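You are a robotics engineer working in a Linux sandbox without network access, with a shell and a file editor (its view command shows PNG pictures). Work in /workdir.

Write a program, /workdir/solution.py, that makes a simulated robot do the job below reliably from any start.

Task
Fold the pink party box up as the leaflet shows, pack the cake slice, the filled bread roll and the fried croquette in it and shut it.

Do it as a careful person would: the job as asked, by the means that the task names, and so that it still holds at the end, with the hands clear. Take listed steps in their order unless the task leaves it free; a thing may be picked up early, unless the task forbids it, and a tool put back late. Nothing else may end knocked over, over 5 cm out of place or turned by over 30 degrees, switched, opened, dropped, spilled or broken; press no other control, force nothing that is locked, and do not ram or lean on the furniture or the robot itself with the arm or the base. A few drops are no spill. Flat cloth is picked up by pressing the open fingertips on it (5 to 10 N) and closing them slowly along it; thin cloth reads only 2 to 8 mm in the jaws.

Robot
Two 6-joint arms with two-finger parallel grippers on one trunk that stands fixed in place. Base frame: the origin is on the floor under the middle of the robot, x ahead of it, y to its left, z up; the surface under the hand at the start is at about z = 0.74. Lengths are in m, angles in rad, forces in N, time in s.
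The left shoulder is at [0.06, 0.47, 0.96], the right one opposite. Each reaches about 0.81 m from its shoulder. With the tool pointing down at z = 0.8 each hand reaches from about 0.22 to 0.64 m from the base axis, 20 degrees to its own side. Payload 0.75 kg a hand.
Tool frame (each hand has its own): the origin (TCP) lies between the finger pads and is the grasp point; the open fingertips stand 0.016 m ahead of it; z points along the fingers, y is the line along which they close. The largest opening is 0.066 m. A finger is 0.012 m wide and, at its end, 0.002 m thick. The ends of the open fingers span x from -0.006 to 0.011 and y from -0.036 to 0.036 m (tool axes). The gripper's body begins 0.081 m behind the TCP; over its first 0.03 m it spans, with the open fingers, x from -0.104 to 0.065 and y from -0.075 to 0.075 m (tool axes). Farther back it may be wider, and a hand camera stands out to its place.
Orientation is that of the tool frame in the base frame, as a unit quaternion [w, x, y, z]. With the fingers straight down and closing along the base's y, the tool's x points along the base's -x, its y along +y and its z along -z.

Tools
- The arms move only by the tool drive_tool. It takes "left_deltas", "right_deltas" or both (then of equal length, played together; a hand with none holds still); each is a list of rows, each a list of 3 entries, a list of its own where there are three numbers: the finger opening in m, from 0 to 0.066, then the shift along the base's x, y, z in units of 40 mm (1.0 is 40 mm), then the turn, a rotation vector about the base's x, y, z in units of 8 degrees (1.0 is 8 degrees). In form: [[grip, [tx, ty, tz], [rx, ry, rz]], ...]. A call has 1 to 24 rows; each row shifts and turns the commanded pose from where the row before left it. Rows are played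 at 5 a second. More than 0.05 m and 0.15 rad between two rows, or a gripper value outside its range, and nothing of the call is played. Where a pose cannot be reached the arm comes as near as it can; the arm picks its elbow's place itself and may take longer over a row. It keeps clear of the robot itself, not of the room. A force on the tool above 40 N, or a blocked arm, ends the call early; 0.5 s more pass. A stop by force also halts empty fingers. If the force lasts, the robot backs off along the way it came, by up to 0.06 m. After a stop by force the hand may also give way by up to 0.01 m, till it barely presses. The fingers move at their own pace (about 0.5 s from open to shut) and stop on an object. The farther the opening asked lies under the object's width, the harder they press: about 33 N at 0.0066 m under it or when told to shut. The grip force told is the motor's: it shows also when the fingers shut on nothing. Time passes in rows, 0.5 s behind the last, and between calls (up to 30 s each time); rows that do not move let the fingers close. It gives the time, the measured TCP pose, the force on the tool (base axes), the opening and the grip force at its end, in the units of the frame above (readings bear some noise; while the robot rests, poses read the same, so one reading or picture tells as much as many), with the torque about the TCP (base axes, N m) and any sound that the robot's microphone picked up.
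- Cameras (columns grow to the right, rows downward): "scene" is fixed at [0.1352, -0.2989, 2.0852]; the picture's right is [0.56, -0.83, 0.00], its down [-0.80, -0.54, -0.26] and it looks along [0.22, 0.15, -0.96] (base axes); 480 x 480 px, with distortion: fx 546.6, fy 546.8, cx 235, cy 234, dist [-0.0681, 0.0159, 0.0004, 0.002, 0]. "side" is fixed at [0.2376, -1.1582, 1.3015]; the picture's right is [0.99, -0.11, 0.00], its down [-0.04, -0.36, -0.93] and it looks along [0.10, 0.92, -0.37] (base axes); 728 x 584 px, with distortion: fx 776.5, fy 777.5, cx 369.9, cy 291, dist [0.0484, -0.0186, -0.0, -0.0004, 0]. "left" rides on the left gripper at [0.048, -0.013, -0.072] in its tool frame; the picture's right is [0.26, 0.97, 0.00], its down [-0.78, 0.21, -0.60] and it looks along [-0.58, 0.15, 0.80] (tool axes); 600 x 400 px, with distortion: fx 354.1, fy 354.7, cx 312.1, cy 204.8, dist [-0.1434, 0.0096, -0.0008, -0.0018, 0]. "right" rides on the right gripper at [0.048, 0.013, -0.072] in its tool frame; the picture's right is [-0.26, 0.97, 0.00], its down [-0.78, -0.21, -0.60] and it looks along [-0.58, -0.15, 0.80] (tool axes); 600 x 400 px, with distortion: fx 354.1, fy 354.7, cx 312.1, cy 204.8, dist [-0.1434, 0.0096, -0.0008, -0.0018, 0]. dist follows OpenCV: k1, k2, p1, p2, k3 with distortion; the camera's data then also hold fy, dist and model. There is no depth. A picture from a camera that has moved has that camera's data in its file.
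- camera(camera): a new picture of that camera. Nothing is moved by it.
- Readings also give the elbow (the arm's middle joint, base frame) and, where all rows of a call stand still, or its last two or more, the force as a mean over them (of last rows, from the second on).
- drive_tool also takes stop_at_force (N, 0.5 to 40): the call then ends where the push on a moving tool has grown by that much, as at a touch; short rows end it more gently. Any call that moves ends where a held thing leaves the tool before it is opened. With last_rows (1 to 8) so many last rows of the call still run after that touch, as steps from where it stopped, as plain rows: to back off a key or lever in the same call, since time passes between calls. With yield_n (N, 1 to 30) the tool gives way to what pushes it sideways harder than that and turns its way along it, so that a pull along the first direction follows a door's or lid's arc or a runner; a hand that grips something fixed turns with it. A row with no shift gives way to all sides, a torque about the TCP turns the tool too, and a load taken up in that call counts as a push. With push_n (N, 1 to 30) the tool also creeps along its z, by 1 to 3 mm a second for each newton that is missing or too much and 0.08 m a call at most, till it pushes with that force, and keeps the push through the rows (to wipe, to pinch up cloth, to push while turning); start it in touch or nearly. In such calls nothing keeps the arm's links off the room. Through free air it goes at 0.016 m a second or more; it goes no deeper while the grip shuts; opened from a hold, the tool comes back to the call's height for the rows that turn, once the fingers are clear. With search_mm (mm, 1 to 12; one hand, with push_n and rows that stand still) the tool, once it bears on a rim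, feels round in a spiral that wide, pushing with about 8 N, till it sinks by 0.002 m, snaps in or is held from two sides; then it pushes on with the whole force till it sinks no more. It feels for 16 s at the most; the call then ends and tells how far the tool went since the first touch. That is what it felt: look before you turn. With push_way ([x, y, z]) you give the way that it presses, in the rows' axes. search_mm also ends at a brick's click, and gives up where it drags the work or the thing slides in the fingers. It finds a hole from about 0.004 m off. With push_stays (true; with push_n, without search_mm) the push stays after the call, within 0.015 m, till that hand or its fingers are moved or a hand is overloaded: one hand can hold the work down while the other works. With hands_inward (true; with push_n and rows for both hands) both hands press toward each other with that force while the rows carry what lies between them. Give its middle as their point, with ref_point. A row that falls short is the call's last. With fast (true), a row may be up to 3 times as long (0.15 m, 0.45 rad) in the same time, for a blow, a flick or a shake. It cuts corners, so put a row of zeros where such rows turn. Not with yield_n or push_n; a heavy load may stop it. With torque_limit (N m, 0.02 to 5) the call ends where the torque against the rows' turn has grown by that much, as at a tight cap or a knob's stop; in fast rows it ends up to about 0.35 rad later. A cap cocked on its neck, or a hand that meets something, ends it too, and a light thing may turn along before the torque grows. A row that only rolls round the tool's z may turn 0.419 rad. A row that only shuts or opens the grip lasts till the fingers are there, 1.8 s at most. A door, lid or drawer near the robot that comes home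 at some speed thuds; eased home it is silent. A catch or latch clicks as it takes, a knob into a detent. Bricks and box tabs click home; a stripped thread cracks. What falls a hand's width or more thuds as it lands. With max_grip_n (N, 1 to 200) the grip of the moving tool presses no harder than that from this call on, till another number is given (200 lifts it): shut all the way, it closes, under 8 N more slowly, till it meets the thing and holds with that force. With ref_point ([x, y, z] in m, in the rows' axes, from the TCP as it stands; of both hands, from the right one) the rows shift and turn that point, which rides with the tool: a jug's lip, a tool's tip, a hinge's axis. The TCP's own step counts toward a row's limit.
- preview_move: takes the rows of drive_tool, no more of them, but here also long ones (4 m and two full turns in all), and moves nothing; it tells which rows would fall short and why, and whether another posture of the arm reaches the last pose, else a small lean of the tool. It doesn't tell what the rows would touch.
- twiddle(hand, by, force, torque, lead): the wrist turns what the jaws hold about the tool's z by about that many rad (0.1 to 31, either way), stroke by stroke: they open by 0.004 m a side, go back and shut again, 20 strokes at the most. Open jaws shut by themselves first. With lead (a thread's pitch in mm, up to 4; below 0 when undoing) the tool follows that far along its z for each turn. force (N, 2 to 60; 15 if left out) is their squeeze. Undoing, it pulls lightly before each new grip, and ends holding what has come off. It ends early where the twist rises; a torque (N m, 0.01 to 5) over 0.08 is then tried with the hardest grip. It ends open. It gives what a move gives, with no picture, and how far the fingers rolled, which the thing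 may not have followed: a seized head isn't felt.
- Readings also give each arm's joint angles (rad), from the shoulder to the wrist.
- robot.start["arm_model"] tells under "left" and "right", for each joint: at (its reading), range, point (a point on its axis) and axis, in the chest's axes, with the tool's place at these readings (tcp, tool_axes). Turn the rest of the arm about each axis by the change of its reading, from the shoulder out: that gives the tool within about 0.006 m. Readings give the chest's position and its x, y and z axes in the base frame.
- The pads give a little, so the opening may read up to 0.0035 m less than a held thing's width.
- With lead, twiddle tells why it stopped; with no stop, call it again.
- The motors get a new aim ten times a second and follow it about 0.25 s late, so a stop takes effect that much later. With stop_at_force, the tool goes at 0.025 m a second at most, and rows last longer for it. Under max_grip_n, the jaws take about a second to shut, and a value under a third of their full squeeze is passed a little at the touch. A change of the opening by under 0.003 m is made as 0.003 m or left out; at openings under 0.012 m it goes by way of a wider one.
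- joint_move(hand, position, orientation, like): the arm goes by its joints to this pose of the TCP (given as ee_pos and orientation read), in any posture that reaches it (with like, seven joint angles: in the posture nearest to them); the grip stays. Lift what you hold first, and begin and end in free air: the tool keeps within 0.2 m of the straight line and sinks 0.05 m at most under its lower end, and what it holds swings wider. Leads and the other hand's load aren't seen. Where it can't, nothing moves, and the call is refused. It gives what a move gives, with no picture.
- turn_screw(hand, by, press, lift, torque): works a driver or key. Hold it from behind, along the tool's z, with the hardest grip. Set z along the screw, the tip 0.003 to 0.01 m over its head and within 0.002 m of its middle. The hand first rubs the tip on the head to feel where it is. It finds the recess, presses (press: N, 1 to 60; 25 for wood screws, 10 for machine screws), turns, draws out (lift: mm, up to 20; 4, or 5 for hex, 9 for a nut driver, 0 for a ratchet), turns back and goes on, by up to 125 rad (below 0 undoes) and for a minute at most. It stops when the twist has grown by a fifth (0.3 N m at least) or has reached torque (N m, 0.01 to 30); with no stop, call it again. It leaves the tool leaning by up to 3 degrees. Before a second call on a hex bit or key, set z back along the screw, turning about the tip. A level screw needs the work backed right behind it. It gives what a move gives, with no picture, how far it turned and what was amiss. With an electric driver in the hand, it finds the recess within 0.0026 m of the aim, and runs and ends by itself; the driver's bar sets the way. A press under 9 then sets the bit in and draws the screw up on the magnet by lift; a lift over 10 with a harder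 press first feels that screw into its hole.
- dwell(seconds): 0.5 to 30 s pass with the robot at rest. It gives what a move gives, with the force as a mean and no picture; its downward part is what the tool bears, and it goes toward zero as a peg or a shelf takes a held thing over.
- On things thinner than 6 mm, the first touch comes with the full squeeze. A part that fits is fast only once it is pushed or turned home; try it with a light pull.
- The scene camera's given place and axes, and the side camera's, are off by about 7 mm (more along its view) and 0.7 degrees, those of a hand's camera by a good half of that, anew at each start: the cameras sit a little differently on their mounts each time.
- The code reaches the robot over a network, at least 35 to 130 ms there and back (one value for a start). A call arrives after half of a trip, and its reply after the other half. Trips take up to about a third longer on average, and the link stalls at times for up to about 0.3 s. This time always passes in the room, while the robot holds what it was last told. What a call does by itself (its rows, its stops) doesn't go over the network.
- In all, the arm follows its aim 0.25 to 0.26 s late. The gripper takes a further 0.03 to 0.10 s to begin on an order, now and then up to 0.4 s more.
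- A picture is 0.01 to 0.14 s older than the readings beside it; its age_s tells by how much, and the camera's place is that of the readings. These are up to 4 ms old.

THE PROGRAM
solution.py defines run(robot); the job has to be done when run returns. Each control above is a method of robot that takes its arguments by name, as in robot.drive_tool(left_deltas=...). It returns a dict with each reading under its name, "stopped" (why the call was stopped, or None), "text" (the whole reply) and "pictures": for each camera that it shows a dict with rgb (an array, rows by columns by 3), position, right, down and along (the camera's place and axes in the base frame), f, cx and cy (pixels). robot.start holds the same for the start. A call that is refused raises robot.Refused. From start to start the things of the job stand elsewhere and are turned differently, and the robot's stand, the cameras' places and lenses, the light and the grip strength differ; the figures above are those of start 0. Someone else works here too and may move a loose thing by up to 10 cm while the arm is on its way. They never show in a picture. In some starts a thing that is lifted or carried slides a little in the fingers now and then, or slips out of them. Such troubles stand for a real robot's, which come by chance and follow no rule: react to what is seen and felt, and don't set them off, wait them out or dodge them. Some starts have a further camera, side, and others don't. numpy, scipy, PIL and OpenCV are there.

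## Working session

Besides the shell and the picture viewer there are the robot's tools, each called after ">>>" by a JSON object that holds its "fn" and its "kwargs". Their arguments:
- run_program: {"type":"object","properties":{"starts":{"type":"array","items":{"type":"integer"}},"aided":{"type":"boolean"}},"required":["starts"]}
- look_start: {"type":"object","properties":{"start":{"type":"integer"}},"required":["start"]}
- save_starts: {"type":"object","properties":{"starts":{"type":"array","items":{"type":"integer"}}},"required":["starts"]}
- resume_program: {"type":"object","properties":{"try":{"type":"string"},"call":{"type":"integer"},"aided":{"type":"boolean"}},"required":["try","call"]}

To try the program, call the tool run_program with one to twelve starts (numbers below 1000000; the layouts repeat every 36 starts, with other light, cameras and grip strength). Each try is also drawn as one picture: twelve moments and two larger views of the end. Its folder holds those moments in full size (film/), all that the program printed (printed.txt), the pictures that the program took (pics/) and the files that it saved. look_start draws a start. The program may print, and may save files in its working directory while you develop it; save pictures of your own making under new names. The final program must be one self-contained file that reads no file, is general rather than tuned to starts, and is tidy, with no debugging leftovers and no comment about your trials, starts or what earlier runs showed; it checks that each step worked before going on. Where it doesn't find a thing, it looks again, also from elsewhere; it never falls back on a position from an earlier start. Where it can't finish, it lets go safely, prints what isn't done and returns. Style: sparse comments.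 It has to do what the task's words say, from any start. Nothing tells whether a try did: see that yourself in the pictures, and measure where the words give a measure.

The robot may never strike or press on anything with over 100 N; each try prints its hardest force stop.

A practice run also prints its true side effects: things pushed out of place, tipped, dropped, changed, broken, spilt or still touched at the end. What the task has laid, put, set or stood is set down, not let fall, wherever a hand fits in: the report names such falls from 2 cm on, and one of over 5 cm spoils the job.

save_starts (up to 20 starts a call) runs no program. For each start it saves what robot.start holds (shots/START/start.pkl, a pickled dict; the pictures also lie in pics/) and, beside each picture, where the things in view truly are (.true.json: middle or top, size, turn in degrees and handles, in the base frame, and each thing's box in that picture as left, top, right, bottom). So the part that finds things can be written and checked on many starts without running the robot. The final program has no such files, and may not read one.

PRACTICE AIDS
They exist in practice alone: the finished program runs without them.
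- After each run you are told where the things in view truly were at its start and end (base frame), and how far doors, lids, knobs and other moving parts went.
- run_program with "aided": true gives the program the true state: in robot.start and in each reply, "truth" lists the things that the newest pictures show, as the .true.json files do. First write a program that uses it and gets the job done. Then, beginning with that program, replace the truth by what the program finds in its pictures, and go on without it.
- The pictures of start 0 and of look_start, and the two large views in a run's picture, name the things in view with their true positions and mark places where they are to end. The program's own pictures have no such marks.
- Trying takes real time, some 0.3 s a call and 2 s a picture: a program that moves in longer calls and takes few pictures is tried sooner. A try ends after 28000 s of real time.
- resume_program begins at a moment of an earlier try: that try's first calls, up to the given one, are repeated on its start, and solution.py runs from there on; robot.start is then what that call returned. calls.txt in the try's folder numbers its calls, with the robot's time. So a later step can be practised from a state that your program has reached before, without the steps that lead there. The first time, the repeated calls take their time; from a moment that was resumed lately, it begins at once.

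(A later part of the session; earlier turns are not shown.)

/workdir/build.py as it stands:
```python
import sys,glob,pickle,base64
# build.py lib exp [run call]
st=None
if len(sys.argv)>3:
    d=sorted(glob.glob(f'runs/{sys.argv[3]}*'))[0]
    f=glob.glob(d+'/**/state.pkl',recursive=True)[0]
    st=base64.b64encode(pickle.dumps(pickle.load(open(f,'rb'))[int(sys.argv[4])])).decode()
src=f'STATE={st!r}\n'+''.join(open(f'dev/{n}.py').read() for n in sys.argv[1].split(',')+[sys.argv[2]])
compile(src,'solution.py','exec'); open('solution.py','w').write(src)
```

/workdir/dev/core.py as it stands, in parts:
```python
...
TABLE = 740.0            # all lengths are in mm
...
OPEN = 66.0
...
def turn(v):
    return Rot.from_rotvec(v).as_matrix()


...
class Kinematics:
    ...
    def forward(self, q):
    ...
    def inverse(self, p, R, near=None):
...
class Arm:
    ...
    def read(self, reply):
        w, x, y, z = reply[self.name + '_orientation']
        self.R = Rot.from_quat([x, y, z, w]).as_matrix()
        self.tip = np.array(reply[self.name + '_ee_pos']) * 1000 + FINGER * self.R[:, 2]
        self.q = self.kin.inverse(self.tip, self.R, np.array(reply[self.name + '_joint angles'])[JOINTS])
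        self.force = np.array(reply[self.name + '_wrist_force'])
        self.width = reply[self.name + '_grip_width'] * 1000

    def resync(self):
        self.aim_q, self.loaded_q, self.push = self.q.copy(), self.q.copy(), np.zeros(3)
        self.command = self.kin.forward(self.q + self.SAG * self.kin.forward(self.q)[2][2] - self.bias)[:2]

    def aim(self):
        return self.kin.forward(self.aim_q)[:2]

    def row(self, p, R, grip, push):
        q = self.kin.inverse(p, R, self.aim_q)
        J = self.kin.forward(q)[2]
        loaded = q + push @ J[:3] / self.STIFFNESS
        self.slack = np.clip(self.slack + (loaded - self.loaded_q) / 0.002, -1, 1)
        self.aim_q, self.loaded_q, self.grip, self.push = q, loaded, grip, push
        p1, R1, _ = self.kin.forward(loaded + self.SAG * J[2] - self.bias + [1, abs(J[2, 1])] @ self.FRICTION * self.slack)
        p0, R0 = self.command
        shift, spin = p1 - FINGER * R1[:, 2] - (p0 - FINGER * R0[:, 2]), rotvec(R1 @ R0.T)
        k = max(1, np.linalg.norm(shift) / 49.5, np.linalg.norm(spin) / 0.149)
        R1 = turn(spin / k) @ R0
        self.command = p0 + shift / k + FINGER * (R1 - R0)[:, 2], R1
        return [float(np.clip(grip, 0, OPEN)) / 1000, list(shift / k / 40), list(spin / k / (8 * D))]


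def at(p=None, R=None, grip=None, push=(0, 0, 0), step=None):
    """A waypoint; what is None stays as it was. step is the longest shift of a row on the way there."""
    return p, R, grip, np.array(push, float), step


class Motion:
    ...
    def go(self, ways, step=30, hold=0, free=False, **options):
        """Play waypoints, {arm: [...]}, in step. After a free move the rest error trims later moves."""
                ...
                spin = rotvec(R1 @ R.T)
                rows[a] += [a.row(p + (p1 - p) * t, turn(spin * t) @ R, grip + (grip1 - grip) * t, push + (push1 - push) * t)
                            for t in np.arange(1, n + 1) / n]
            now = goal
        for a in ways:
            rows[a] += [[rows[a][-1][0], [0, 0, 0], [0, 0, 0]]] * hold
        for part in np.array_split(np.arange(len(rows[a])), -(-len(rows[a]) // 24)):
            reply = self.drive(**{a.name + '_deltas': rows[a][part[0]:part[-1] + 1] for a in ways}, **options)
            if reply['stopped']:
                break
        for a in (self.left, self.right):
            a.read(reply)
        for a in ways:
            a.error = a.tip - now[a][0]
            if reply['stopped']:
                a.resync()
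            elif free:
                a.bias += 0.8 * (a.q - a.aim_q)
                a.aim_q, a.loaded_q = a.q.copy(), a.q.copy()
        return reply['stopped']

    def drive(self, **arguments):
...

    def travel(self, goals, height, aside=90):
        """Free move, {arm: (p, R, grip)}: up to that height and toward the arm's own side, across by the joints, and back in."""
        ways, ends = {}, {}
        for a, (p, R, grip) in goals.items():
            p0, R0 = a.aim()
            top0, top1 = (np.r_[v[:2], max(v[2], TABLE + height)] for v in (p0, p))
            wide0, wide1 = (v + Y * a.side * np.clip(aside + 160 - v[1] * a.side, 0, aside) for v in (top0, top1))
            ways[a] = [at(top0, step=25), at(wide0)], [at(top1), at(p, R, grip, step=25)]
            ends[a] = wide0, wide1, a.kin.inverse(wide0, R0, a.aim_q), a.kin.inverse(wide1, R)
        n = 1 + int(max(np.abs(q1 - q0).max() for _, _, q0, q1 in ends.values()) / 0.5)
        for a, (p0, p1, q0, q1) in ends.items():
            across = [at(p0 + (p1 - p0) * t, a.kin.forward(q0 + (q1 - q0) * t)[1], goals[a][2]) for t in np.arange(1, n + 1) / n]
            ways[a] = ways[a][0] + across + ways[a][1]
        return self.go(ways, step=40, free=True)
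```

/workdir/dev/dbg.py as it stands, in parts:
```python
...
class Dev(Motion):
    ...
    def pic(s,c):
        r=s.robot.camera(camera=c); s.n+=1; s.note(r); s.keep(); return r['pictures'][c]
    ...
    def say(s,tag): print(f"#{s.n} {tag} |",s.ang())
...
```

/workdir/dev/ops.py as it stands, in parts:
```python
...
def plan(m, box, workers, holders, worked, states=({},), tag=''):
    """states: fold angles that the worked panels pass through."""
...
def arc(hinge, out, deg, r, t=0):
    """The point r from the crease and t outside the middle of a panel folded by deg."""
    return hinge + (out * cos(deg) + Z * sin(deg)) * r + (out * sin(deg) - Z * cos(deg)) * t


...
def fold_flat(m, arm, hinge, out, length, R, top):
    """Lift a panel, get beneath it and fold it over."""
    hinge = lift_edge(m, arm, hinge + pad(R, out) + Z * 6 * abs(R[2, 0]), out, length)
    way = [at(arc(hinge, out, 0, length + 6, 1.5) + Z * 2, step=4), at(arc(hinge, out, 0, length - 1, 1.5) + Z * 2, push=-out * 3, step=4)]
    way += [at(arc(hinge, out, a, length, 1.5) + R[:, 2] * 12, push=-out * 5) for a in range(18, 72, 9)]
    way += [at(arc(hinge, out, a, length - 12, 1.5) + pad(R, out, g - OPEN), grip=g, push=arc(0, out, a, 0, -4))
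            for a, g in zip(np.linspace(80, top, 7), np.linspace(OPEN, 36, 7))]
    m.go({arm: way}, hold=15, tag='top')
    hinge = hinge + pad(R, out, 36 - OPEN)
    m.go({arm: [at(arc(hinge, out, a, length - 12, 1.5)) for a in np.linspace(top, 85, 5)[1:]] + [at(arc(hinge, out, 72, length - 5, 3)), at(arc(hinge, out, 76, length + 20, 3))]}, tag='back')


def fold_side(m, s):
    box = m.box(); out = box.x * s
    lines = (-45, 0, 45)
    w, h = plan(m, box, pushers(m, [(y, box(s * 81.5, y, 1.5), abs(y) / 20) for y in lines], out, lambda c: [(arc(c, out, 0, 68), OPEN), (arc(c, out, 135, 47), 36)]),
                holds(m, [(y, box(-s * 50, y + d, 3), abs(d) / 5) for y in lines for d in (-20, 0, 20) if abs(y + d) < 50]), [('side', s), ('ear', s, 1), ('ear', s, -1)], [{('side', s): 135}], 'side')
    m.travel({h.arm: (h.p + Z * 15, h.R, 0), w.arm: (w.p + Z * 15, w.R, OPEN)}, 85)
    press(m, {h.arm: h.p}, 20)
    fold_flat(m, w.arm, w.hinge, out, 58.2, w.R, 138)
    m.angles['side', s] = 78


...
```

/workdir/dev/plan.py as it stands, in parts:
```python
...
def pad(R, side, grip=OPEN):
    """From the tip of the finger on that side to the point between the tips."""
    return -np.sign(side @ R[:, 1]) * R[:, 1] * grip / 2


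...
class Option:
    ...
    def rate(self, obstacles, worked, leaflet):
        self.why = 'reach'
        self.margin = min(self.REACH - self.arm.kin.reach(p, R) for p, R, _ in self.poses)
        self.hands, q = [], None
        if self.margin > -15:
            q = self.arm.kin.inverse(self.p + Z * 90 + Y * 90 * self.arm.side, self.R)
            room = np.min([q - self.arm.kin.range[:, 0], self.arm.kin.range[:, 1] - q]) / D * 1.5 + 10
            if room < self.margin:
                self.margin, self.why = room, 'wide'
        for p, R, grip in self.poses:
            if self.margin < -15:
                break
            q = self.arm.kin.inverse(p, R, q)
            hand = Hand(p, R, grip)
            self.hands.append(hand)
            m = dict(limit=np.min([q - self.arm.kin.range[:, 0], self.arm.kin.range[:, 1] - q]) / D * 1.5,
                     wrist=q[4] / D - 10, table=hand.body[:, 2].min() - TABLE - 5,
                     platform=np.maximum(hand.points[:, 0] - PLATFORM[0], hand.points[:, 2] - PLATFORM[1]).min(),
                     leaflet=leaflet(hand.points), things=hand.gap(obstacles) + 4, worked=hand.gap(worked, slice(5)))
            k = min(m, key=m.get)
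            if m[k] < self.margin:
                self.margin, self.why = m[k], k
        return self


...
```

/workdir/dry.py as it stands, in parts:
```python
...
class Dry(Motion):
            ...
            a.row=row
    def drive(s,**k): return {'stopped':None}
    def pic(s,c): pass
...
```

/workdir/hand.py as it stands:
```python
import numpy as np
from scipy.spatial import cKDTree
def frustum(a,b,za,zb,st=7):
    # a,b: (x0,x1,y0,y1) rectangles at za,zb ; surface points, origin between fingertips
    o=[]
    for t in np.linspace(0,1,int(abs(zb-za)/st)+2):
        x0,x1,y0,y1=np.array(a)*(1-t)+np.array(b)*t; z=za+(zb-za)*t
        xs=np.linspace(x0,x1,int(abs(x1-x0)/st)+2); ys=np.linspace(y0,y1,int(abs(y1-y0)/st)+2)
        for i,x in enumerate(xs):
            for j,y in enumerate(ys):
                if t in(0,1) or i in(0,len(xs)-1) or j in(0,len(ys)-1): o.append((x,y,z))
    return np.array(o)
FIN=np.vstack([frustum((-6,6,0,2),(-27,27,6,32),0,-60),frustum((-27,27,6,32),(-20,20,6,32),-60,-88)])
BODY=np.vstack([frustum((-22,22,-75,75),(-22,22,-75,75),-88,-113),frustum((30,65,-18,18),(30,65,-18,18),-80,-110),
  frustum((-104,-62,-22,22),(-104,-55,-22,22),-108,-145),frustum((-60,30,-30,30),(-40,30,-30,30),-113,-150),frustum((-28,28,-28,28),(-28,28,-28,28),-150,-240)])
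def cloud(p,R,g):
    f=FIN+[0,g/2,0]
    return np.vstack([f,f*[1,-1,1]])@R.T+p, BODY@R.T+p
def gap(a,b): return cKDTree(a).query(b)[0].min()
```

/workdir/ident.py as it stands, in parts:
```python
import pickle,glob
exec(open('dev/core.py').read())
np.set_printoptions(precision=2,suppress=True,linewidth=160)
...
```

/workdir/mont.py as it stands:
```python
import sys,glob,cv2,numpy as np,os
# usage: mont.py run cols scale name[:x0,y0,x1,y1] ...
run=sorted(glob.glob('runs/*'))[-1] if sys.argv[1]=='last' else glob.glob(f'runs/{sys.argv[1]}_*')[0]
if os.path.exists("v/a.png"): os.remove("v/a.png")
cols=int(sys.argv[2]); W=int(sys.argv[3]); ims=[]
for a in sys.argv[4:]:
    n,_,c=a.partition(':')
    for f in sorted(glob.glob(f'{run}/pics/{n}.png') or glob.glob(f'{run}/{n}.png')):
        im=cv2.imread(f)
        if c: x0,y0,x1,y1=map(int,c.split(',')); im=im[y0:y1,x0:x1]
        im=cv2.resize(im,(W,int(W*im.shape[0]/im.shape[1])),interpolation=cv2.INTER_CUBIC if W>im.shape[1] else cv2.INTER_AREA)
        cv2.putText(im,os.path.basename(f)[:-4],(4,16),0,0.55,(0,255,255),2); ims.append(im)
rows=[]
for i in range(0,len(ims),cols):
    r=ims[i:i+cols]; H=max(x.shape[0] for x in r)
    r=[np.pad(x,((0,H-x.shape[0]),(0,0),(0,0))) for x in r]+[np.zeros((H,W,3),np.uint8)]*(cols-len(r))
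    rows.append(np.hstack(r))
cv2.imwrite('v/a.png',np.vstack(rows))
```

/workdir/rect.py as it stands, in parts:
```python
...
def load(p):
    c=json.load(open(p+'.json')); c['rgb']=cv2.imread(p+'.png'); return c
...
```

View /workdir/v/a.png

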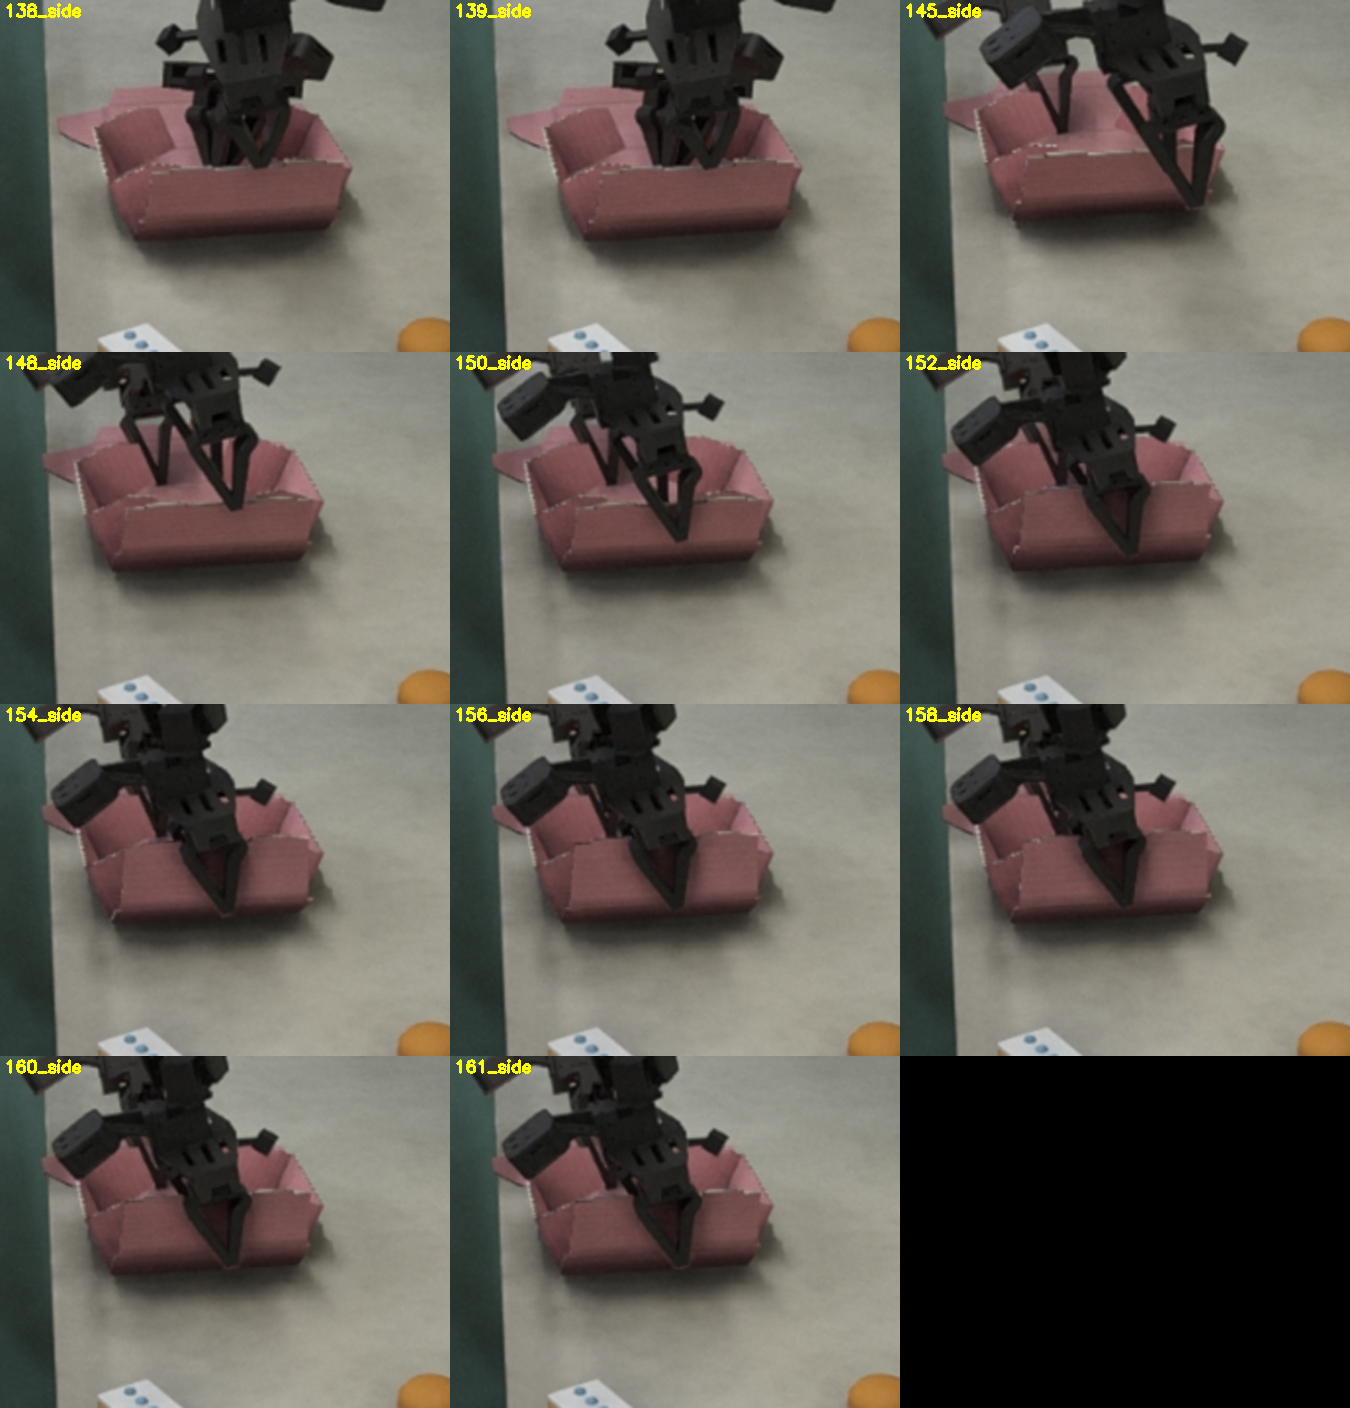

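```bash
cd /workdir && python3 - <<'E'
s=open('dev/core.py').read()
a=s.index('    def travel(')
s=s[:a]+'''    def travel(self, goals, height):
        """Free move, {arm: (p, R, grip) or None}: up to that height, by way of the arm's upright rest pose, and down to p."""
        ways, spins = {}, {}
        for a, goal in goals.items():
            rest = np.array([370, 225 * a.side, TABLE + max(height, 120)])
            p0, R0 = a.aim()
            spins[a] = [a.upright(p0, R0, rest, a.aim_q)] * 2
            ways[a] = [at(np.r_[p0[:2], max(p0[2], TABLE + height)], step=25), at(rest, a.kin.forward(spins[a][0])[1])], []
            if goal:
                p, R, grip = goal
                spins[a][1] = a.upright(p, R, rest, None)
                ways[a][1].extend([at(np.r_[p[:2], max(p[2], TABLE + height)], R, grip), at(p, step=25)])
        n = 1 + int(max(abs(q1 - q0).max() for q0, q1 in spins.values()) / 1.5)
        for a, (q0, q1) in spins.items():
            ways[a] = ways[a][0] + [at(R=a.kin.forward(q)[1]) for q in np.linspace(q0, q1, n + 1)[1:]] + ways[a][1]
        return self.go(ways, step=40, free=True)
'''
s=s.replace('''    def row(self, p, R, grip, push):
        q = self.kin.inverse(p, R, self.aim_q)
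''','''    def upright(self, p, R, rest, near):
        """The joints at the rest pose, with the hand stood up from this pose without a spin."""
        q, tilt = self.kin.inverse(p, R, near), np.cross(R[:, 2], -Z)
        for t in (0.25, 0.5, 0.75, 1):
            q = self.kin.inverse(p + (rest - p) * t, turn(tilt / np.sinc(np.arccos(-R[2, 2]) / np.pi) * t) @ R, q)
        return np.clip(q, self.kin.range[:, 0] + 0.3, self.kin.range[:, 1] - 0.3)

    def row(self, p, R, grip, push):
        q = np.clip(self.kin.inverse(p, R, self.aim_q), self.kin.range[:, 0] + 0.03, self.kin.range[:, 1] - 0.03)
''')
s=s.replace("            if reply['stopped']:\n                break","            upset = reply['stopped'] or ('out of reach' if 'out of reach' in reply['text'] else None)\n            if upset:\n                break")
s=s.replace("            if reply['stopped']:\n                a.resync()","            if upset:\n                a.resync()").replace("        return reply['stopped']\n","        return upset\n")
open('dev/core.py','w').write(s)
s=open('dev/plan.py').read()
a=s.index("        if self.margin > -15:\n            q = self.arm.kin.inverse(self.p + Z * 90"); b=s.index("        for p, R, grip in self.poses:\n            if self.margin < -15")
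s=s[:a]+s[b:]
open('dev/plan.py','w').write(s)
E
sed -i "s/'stopped':None}/'stopped':None,'text':''}/" dry.py
python3 - <<'E'
import pickle,numpy as np
s=pickle.load(open('/workdir/shots/0/start.pkl','rb')); print(np.degrees(s['arm_model']['left']['range']).round())
E
python3 dry.py plan,ops t 392 55 2 | grep -v 'fin='; python3 build.py core,model,dbg,plan,ops e8 033 106
```

```text
[[-175.  175.]
 [-104.   70.]
 [   0.    0.]
 [   2.  178.]
 [-175.  175.]
 [-105.  126.]
 [-175.  175.]]
plan ear left (30, -1) m=22(wrist) right (0, 30, 22, 220) m=21(things) apart=24
1 None 34 rows l.lim=10 l.reach=604
plan ear left (30, 1) m=12(wrist) right (0, 30, 34, 95) m=22(wrist) apart=20
plan ear right (30, -1) m=23(limit) left (0, -30, 22, 310) m=18(things) apart=18
11 None 37 rows r.far=525
12 None 4 rows l.body=12('side', -1)
13 press 4 rows l.body=12('side', -1)
15 back 8 rows HH=15
plan ear right (30, -1) m=13(wrist) left (0, -60, 22, 310) m=20(things) apart=18
plan front right (0, -10, 17, 1) m=14(wrist) left (0, -60, 22, 265) m=18(things) apart=15
27 top 13 rows HH=2
28 back 6 rows HH=12
plan roll right (-20, -1) m=24(wrist) left (0, -30, 34, 50) m=10(things) apart=20
29 None 51 rows l.lim=2
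34 roll12 3 rows HH=17
35 roll14 2 rows HH=16
calls 38
```

>>> {"fn": "resume_program", "kwargs": {"try": "033_start0", "call": 106, "aided": true}}

```text
start 0: the program ran to its end; ended at 241 s after 22 calls; force stops 0; side effects: cajita is still touched; cajita front is still touched; cajita inner is still touched; picture: runs/035_start0/film.png
truly, at the start (base frame, m): pink party box middle [0.442, 0.023, 0.741], turned 6.0 degrees; cake slice middle [0.299, -0.232, 0.754], turned -64.0 degrees; pink party box inside top [0.442, 0.025, 0.743], turned 6.0 degrees; filled bread roll middle [0.508, -0.228, 0.754], turned -114.0 degrees; fried croquette middle [0.609, -0.286, 0.75], turned 136.0 degrees; pink party box left side middle [0.332, 0.012, 0.741], turned to -0.0 degrees (shut 90.0, open 0.0); pink party box inner wall middle [0.459, -0.136, 0.741], turned to -0.0 degrees (shut 90.0, open 0.0); pink party box left front ear middle [0.342, -0.08, 0.741], turned to -0.0 degrees (shut 90.0, open 0.0); pink party box left back ear middle [0.322, 0.104, 0.741], turned to 0.0 degrees (shut 90.0, open 0.0); pink party box wall top middle [0.455, -0.104, 0.741], turned to -0.0 degrees (shut 90.0, open 0.0); pink party box front wall middle [0.452, -0.072, 0.741], turned to -0.0 degrees (shut 90.0, open 0.0); pink party box back wall middle [0.432, 0.119, 0.741], turned to -0.0 degrees (shut 90.0, open 0.0); pink party box left lid wing middle [0.324, 0.201, 0.741], turned to 0.0 degrees (shut 90.0, open 0.0); pink party box lid middle [0.422, 0.209, 0.741], turned to -0.0 degrees (shut 90.0, open 0.0); pink party box right side middle [0.552, 0.035, 0.741], turned to -0.0 degrees (shut 90.0, open 0.0); pink party box right front ear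 middle [0.562, -0.057, 0.741], turned to -0.0 degrees (shut 90.0, open 0.0)
truly, at the end (base frame, m): pink party box middle [0.385, 0.06, 0.741], turned 3.0 degrees; cake slice middle [0.299, -0.232, 0.754], turned -64.0 degrees; pink party box inside top [0.385, 0.062, 0.743], turned 3.0 degrees; filled bread roll middle [0.508, -0.228, 0.754], turned -114.0 degrees; fried croquette middle [0.609, -0.286, 0.75], turned 136.0 degrees; pink party box wall top middle [0.388, -0.009, 0.798], turned to 115.4 degrees (shut 90.0, open 0.0); pink party box inner wall middle [0.387, 0.018, 0.78], turned to 15.4 degrees (shut 90.0, open 0.0); pink party box front wall middle [0.388, -0.009, 0.771], turned to 84.2 degrees (shut 90.0, open 0.0); pink party box back wall middle [0.38, 0.156, 0.741], turned to 0.0 degrees (shut 90.0, open 0.0); pink party box right back ear middle [0.449, 0.13, 0.78], turned to 83.3 degrees (shut 90.0, open 0.0); pink party box left back ear middle [0.315, 0.123, 0.78], turned to 84.9 degrees (shut 90.0, open 0.0); pink party box right front ear middle [0.473, 0.029, 0.771], turned to 162.7 degrees (shut 90.0, open 0.0); pink party box left front ear middle [0.301, 0.021, 0.771], turned to 162.7 degrees (shut 90.0, open 0.0); pink party box right side middle [0.479, 0.065, 0.768], turned to 64.8 degrees (shut 90.0, open 0.0); pink party box left side middle [0.291, 0.056, 0.768], turned to 64.8 degrees (shut 90.0, open 0.0); pink party box lid middle [0.376, 0.246, 0.742], turned to -0.0 degrees (shut 90.0, open 0.0)
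truly, parts that move: pink party box left side turns from 90 (shut) to 0 (open) degrees: -0 at the start, -0 to 69.8 on the way, 64.8 at the end; pink party box inner wall turns from 90 (shut) to 0 (open) degrees: -0 at the start, -0 to 26.8 on the way, 15.4 at the end; pink party box left front ear turns from 90 (shut) to 0 (open) degrees: -0 at the start, -0 to 171.6 on the way, 162.7 at the end; pink party box left back ear turns from 90 (shut) to 0 (open) degrees: 0 at the start, 0 to 84.9 on the way, 84.9 at the end; pink party box wall top turns from 90 (shut) to 0 (open) degrees: -0 at the start, -0 to 129.8 on the way, 115.4 at the end; pink party box front wall turns from 90 (shut) to 0 (open) degrees: -0 at the start, -0 to 104.9 on the way, 84.2 at the end; pink party box back wall turns from 90 (shut) to 0 (open) degrees: -0 at the start, -0 to -0 on the way, 0 at the end; pink party box left lid wing turns from 90 (shut) to 0 (open) degrees: 0 at the start, 0 to 0 on the way, 0 at the end
plan roll right (-10, -1) m=15(worked) left (0, -30, 34, 50) m=5(things) apart=20
#112 press l: e=[ 0  0 -1] F=[-5  5 27] g=0 | fw=40 iw=10 lbe=85 lfe=91 ls=68 rbe=83 rfe=85 rs=67 wt=11 box=385,61,3
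#114 roll6 r: e=[-2  0 -3] F=[ -5 -10   2] g=65 | fw=85 iw=16 lbe=85 lfe=91 ls=68 rbe=83 rfe=87 rs=67 wt=17 box=385,60,3
#115  | fw=85 iw=16 lbe=85 lfe=91 ls=68 rbe=83 rfe=88 rs=67 wt=17 box=385,60,3
#116 roll9 r: e=[-1  0  5] F=[ -9 -15  12] g=64 | fw=102 iw=27 lbe=85 lfe=132 ls=70 rbe=83 rfe=133 rs=68 wt=36 box=385,60,3
#117  | fw=102 iw=27 lbe=85 lfe=132 ls=70 rbe=83 rfe=133 rs=68 wt=36 box=385,60,3
#118 roll12 r: e=[-1 12  9] F=[0 4 7] g=39 | fw=105 iw=24 lbe=85 lfe=165 ls=67 rbe=83 rfe=165 rs=66 wt=82 box=385,60,3
#119  | fw=105 iw=24 lbe=85 lfe=165 ls=67 rbe=83 rfe=165 rs=66 wt=82 box=385,60,3
#120 roll14 r: e=[-1 10 15] F=[2 9 7] g=18 | fw=102 iw=18 lbe=85 lfe=172 ls=65 rbe=83 rfe=172 rs=65 wt=118 box=385,60,3
#121  | fw=102 iw=18 lbe=85 lfe=172 ls=65 rbe=83 rfe=172 rs=65 wt=118 box=385,60,3
#122 squeeze r: e=[-1 12 17] F=[2 9 6] g=17 | fw=100 iw=16 lbe=85 lfe=171 ls=65 rbe=83 rfe=171 rs=65 wt=123 box=385,60,3
#123  | fw=100 iw=16 lbe=85 lfe=171 ls=65 rbe=83 rfe=171 rs=65 wt=123 box=385,60,3
#124 squeeze r: e=[-1  9 17] F=[0 5 7] g=15 | fw=97 iw=12 lbe=85 lfe=170 ls=65 rbe=83 rfe=170 rs=65 wt=130 box=385,60,3
#125  | fw=97 iw=12 lbe=85 lfe=170 ls=65 rbe=83 rfe=170 rs=65 wt=130 box=385,60,3
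#126 open r: e=[ 2  6 16] F=[-2  0  4] g=30 | fw=84 iw=15 lbe=85 lfe=163 ls=65 rbe=83 rfe=163 rs=65 wt=115 box=385,60,3
#127  | fw=84 iw=15 lbe=85 lfe=163 ls=65 rbe=83 rfe=163 rs=65 wt=115 box=385,60,3
#128 end | fw=84 iw=15 lbe=85 lfe=163 ls=65 rbe=83 rfe=163 rs=65 wt=115 box=385,60,3
```

```bash
cd /workdir && python3 mont.py last 4 340 '*_side:270,230,500,410'
```

```text
(no output)
```

View /workdir/v/a.png

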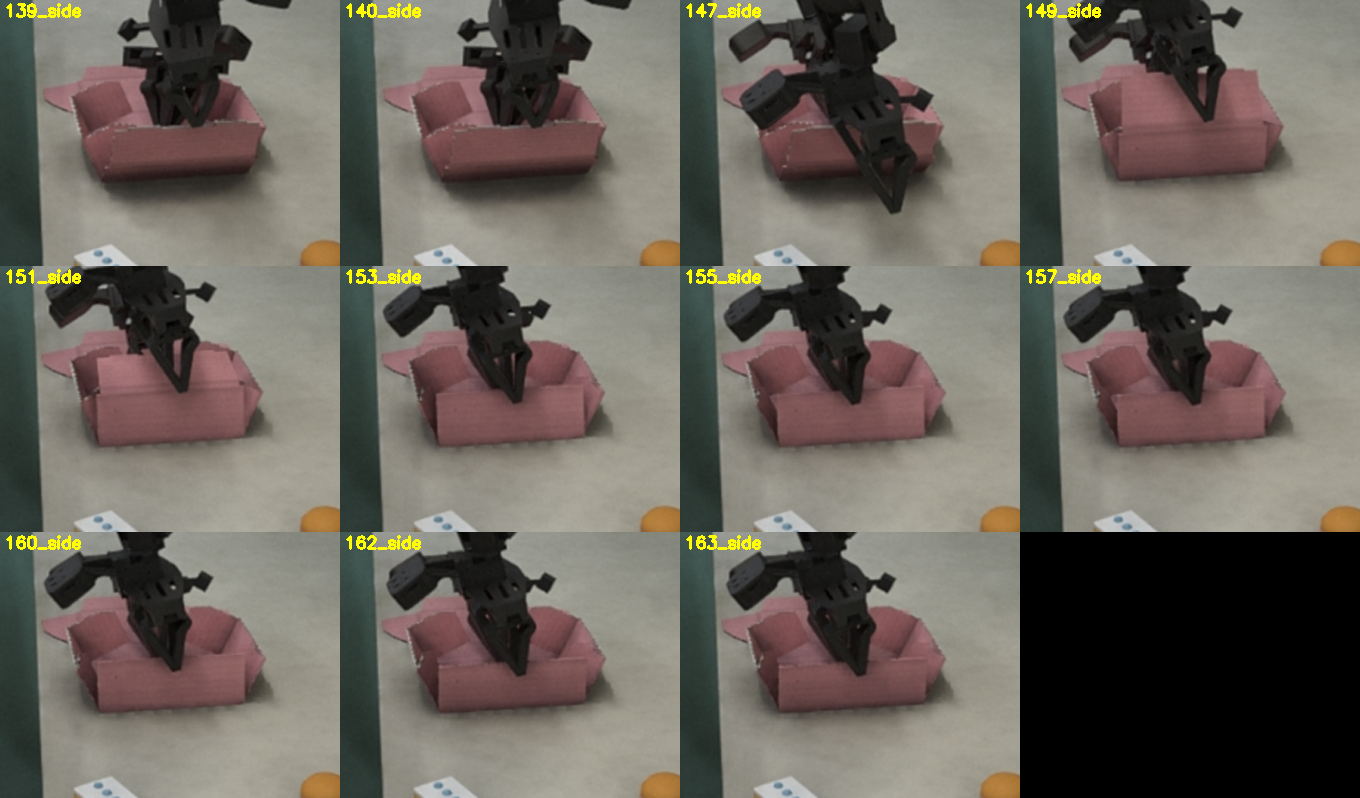

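```bash
cd /workdir && python3 - <<'E'
s=open('dev/ops.py').read()
a=s.index("    way += [at(arc(hinge, out, a, length - 12, 1.5) + pad(R, out, g - OPEN), grip=g"); b=s.index("def fold_side")
s=s[:a]+'''    def over(a, push):
        grip = np.interp(a, (80, 150), (OPEN, 16))
        return at(arc(hinge, out, a, length - 14, 1.5) + pad(R, out, grip - OPEN), grip=grip, push=arc(0, out, a, 0, -push))
    m.go({arm: way + [over(a, 4) for a in range(80, 141, 10)]}, tag='140')
    for a, f in ((150, 5), (160, 7), (170, 10), (175, 15)):
        m.go({arm: [over(a, f)]}, tag=f'{a}'); m.pic('side')
    m.go({arm: [over(a, 0) for a in range(160, 79, -15)] + [at(arc(hinge, out, 72, length - 5, 3)), at(arc(hinge, out, 76, length + 20, 3))]}, tag='back')


'''+s[b:]
s=s.replace("(arc(c, out, 135, 47), 36)]","(arc(c, out, 165, 44), 16)]")
open('dev/ops.py','w').write(s)
E
cat > dev/e8.py <<'E'
def job(m):
    m.pic('side')
    fold_side(m,1); m.pic('side'); m.say('end')
E
python3 build.py core,model,dbg,plan,ops e8 029 25
```

```text
(no output)
```

>>> {"fn": "resume_program", "kwargs": {"try": "029_start0", "call": 25, "aided": true}}

```text
start 0: the program ran to its end; ended at 61 s after 19 calls; force stops 0; side effects: cajita is still touched; picture: runs/036_start0/film.png
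truly, at the start (base frame, m): pink party box middle [0.442, 0.023, 0.741], turned 6.0 degrees; cake slice middle [0.299, -0.232, 0.754], turned -64.0 degrees; pink party box inside top [0.442, 0.025, 0.743], turned 6.0 degrees; filled bread roll middle [0.508, -0.228, 0.754], turned -114.0 degrees; fried croquette middle [0.609, -0.286, 0.75], turned 136.0 degrees; pink party box left side middle [0.332, 0.012, 0.741], turned to -0.0 degrees (shut 90.0, open 0.0); pink party box inner wall middle [0.459, -0.136, 0.741], turned to -0.0 degrees (shut 90.0, open 0.0); pink party box left front ear middle [0.342, -0.08, 0.741], turned to -0.0 degrees (shut 90.0, open 0.0); pink party box left back ear middle [0.322, 0.104, 0.741], turned to 0.0 degrees (shut 90.0, open 0.0); pink party box wall top middle [0.455, -0.104, 0.741], turned to -0.0 degrees (shut 90.0, open 0.0); pink party box front wall middle [0.452, -0.072, 0.741], turned to -0.0 degrees (shut 90.0, open 0.0); pink party box back wall middle [0.432, 0.119, 0.741], turned to -0.0 degrees (shut 90.0, open 0.0); pink party box left lid wing middle [0.324, 0.201, 0.741], turned to 0.0 degrees (shut 90.0, open 0.0); pink party box lid middle [0.422, 0.209, 0.741], turned to -0.0 degrees (shut 90.0, open 0.0); pink party box right side middle [0.552, 0.035, 0.741], turned to -0.0 degrees (shut 90.0, open 0.0); pink party box right front ear middle [0.562, -0.057, 0.741], turned to -0.0 degrees (shut 90.0, open 0.0)
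truly, at the end (base frame, m): pink party box middle [0.367, 0.135, 0.741], turned 13.0 degrees; cake slice middle [0.299, -0.232, 0.754], turned -64.0 degrees; pink party box inside top [0.367, 0.137, 0.743], turned 13.0 degrees; filled bread roll middle [0.508, -0.228, 0.754], turned -114.0 degrees; fried croquette middle [0.609, -0.286, 0.75], turned 136.0 degrees; pink party box left side middle [0.259, 0.111, 0.742], turned to 0.0 degrees (shut 90.0, open 0.0); pink party box right side middle [0.448, 0.154, 0.771], turned to 88.1 degrees (shut 90.0, open 0.0); pink party box left front ear middle [0.28, 0.02, 0.742], turned to 0.0 degrees (shut 90.0, open 0.0); pink party box front wall middle [0.389, 0.042, 0.742], turned to -0.0 degrees (shut 90.0, open 0.0); pink party box left back ear middle [0.239, 0.201, 0.742], turned to 0.0 degrees (shut 90.0, open 0.0); pink party box back wall middle [0.346, 0.229, 0.741], turned to 0.0 degrees (shut 90.0, open 0.0); pink party box right front ear middle [0.485, 0.074, 0.77], turned to -38.9 degrees (shut 90.0, open 0.0); pink party box right back ear middle [0.447, 0.242, 0.77], turned to -38.9 degrees (shut 90.0, open 0.0); pink party box wall top middle [0.396, 0.01, 0.742], turned to 0.1 degrees (shut 90.0, open 0.0); pink party box inner wall middle [0.403, -0.021, 0.742], turned to -0.0 degrees (shut 90.0, open 0.0); pink party box lid middle [0.326, 0.317, 0.742], turned to -0.0 degrees (shut 90.0, open 0.0)
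truly, parts that move: pink party box left side turns from 90 (shut) to 0 (open) degrees: -0 at the start, -0 to -0 on the way, 0 at the end; pink party box inner wall turns from 90 (shut) to 0 (open) degrees: -0 at the start, -0 to -0 on the way, -0 at the end; pink party box left front ear turns from 90 (shut) to 0 (open) degrees: -0 at the start, -0 to -0 on the way, 0 at the end; pink party box left back ear turns from 90 (shut) to 0 (open) degrees: 0 at the start, 0 to 0 on the way, 0 at the end; pink party box wall top turns from 90 (shut) to 0 (open) degrees: -0 at the start, -0 to 0.1 on the way, 0.1 at the end; pink party box front wall turns from 90 (shut) to 0 (open) degrees: -0 at the start, -0 to -0 on the way, -0 at the end; pink party box back wall turns from 90 (shut) to 0 (open) degrees: -0 at the start, -0 to -0 on the way, 0 at the end; pink party box left lid wing turns from 90 (shut) to 0 (open) degrees: 0 at the start, 0 to 0 on the way, 0 at the end
plan side left (0, 10, 17, -1) m=25(reach) right (0, -30, 34, 95) m=19(limit) apart=27
#30 press r: e=[ 0  1 -1] F=[-5 -2 26] g=0 |  box=367,135,13
#31 edge l: e=[ 2 -2  0] F=[17  0  5] g=66 |  box=367,135,13
#32 lift l: e=[-28 -25  -4] F=[ 8 -5 -3] g=66 | rs=7 box=367,135,13
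#33 drop l: e=[-1 -2  3] F=[-8  4  2] g=66 | rs=7 box=367,135,13
#34 140 l: e=[-3 -6  4] F=[3 0 9] g=22 | rbe=-4 rfe=-4 rs=138 box=367,135,13
#35 150 l: e=[-3 -6  7] F=[ 2  0 13] g=15 | rbe=-18 rfe=-18 rs=144 box=367,135,13
#37 160 l: e=[-1 -6 10] F=[ 2  2 19] g=15 | rbe=-28 rfe=-28 rs=148 box=367,135,13
#39 170 l: e=[-3 -6 10] F=[ 0  1 19] g=14 | rbe=-63 rfe=-63 rs=158 box=367,135,13
#41 175 l: e=[-3 -6 10] F=[ 0  1 29] g=14 | rbe=-79 rfe=-79 rs=162 box=367,135,13
#43 back l: e=[-3 -2  1] F=[ 1  0 -4] g=63 | rbe=-39 rfe=-39 rs=88 box=367,135,13
#44 end | rbe=-39 rfe=-39 rs=88 box=367,135,13
```

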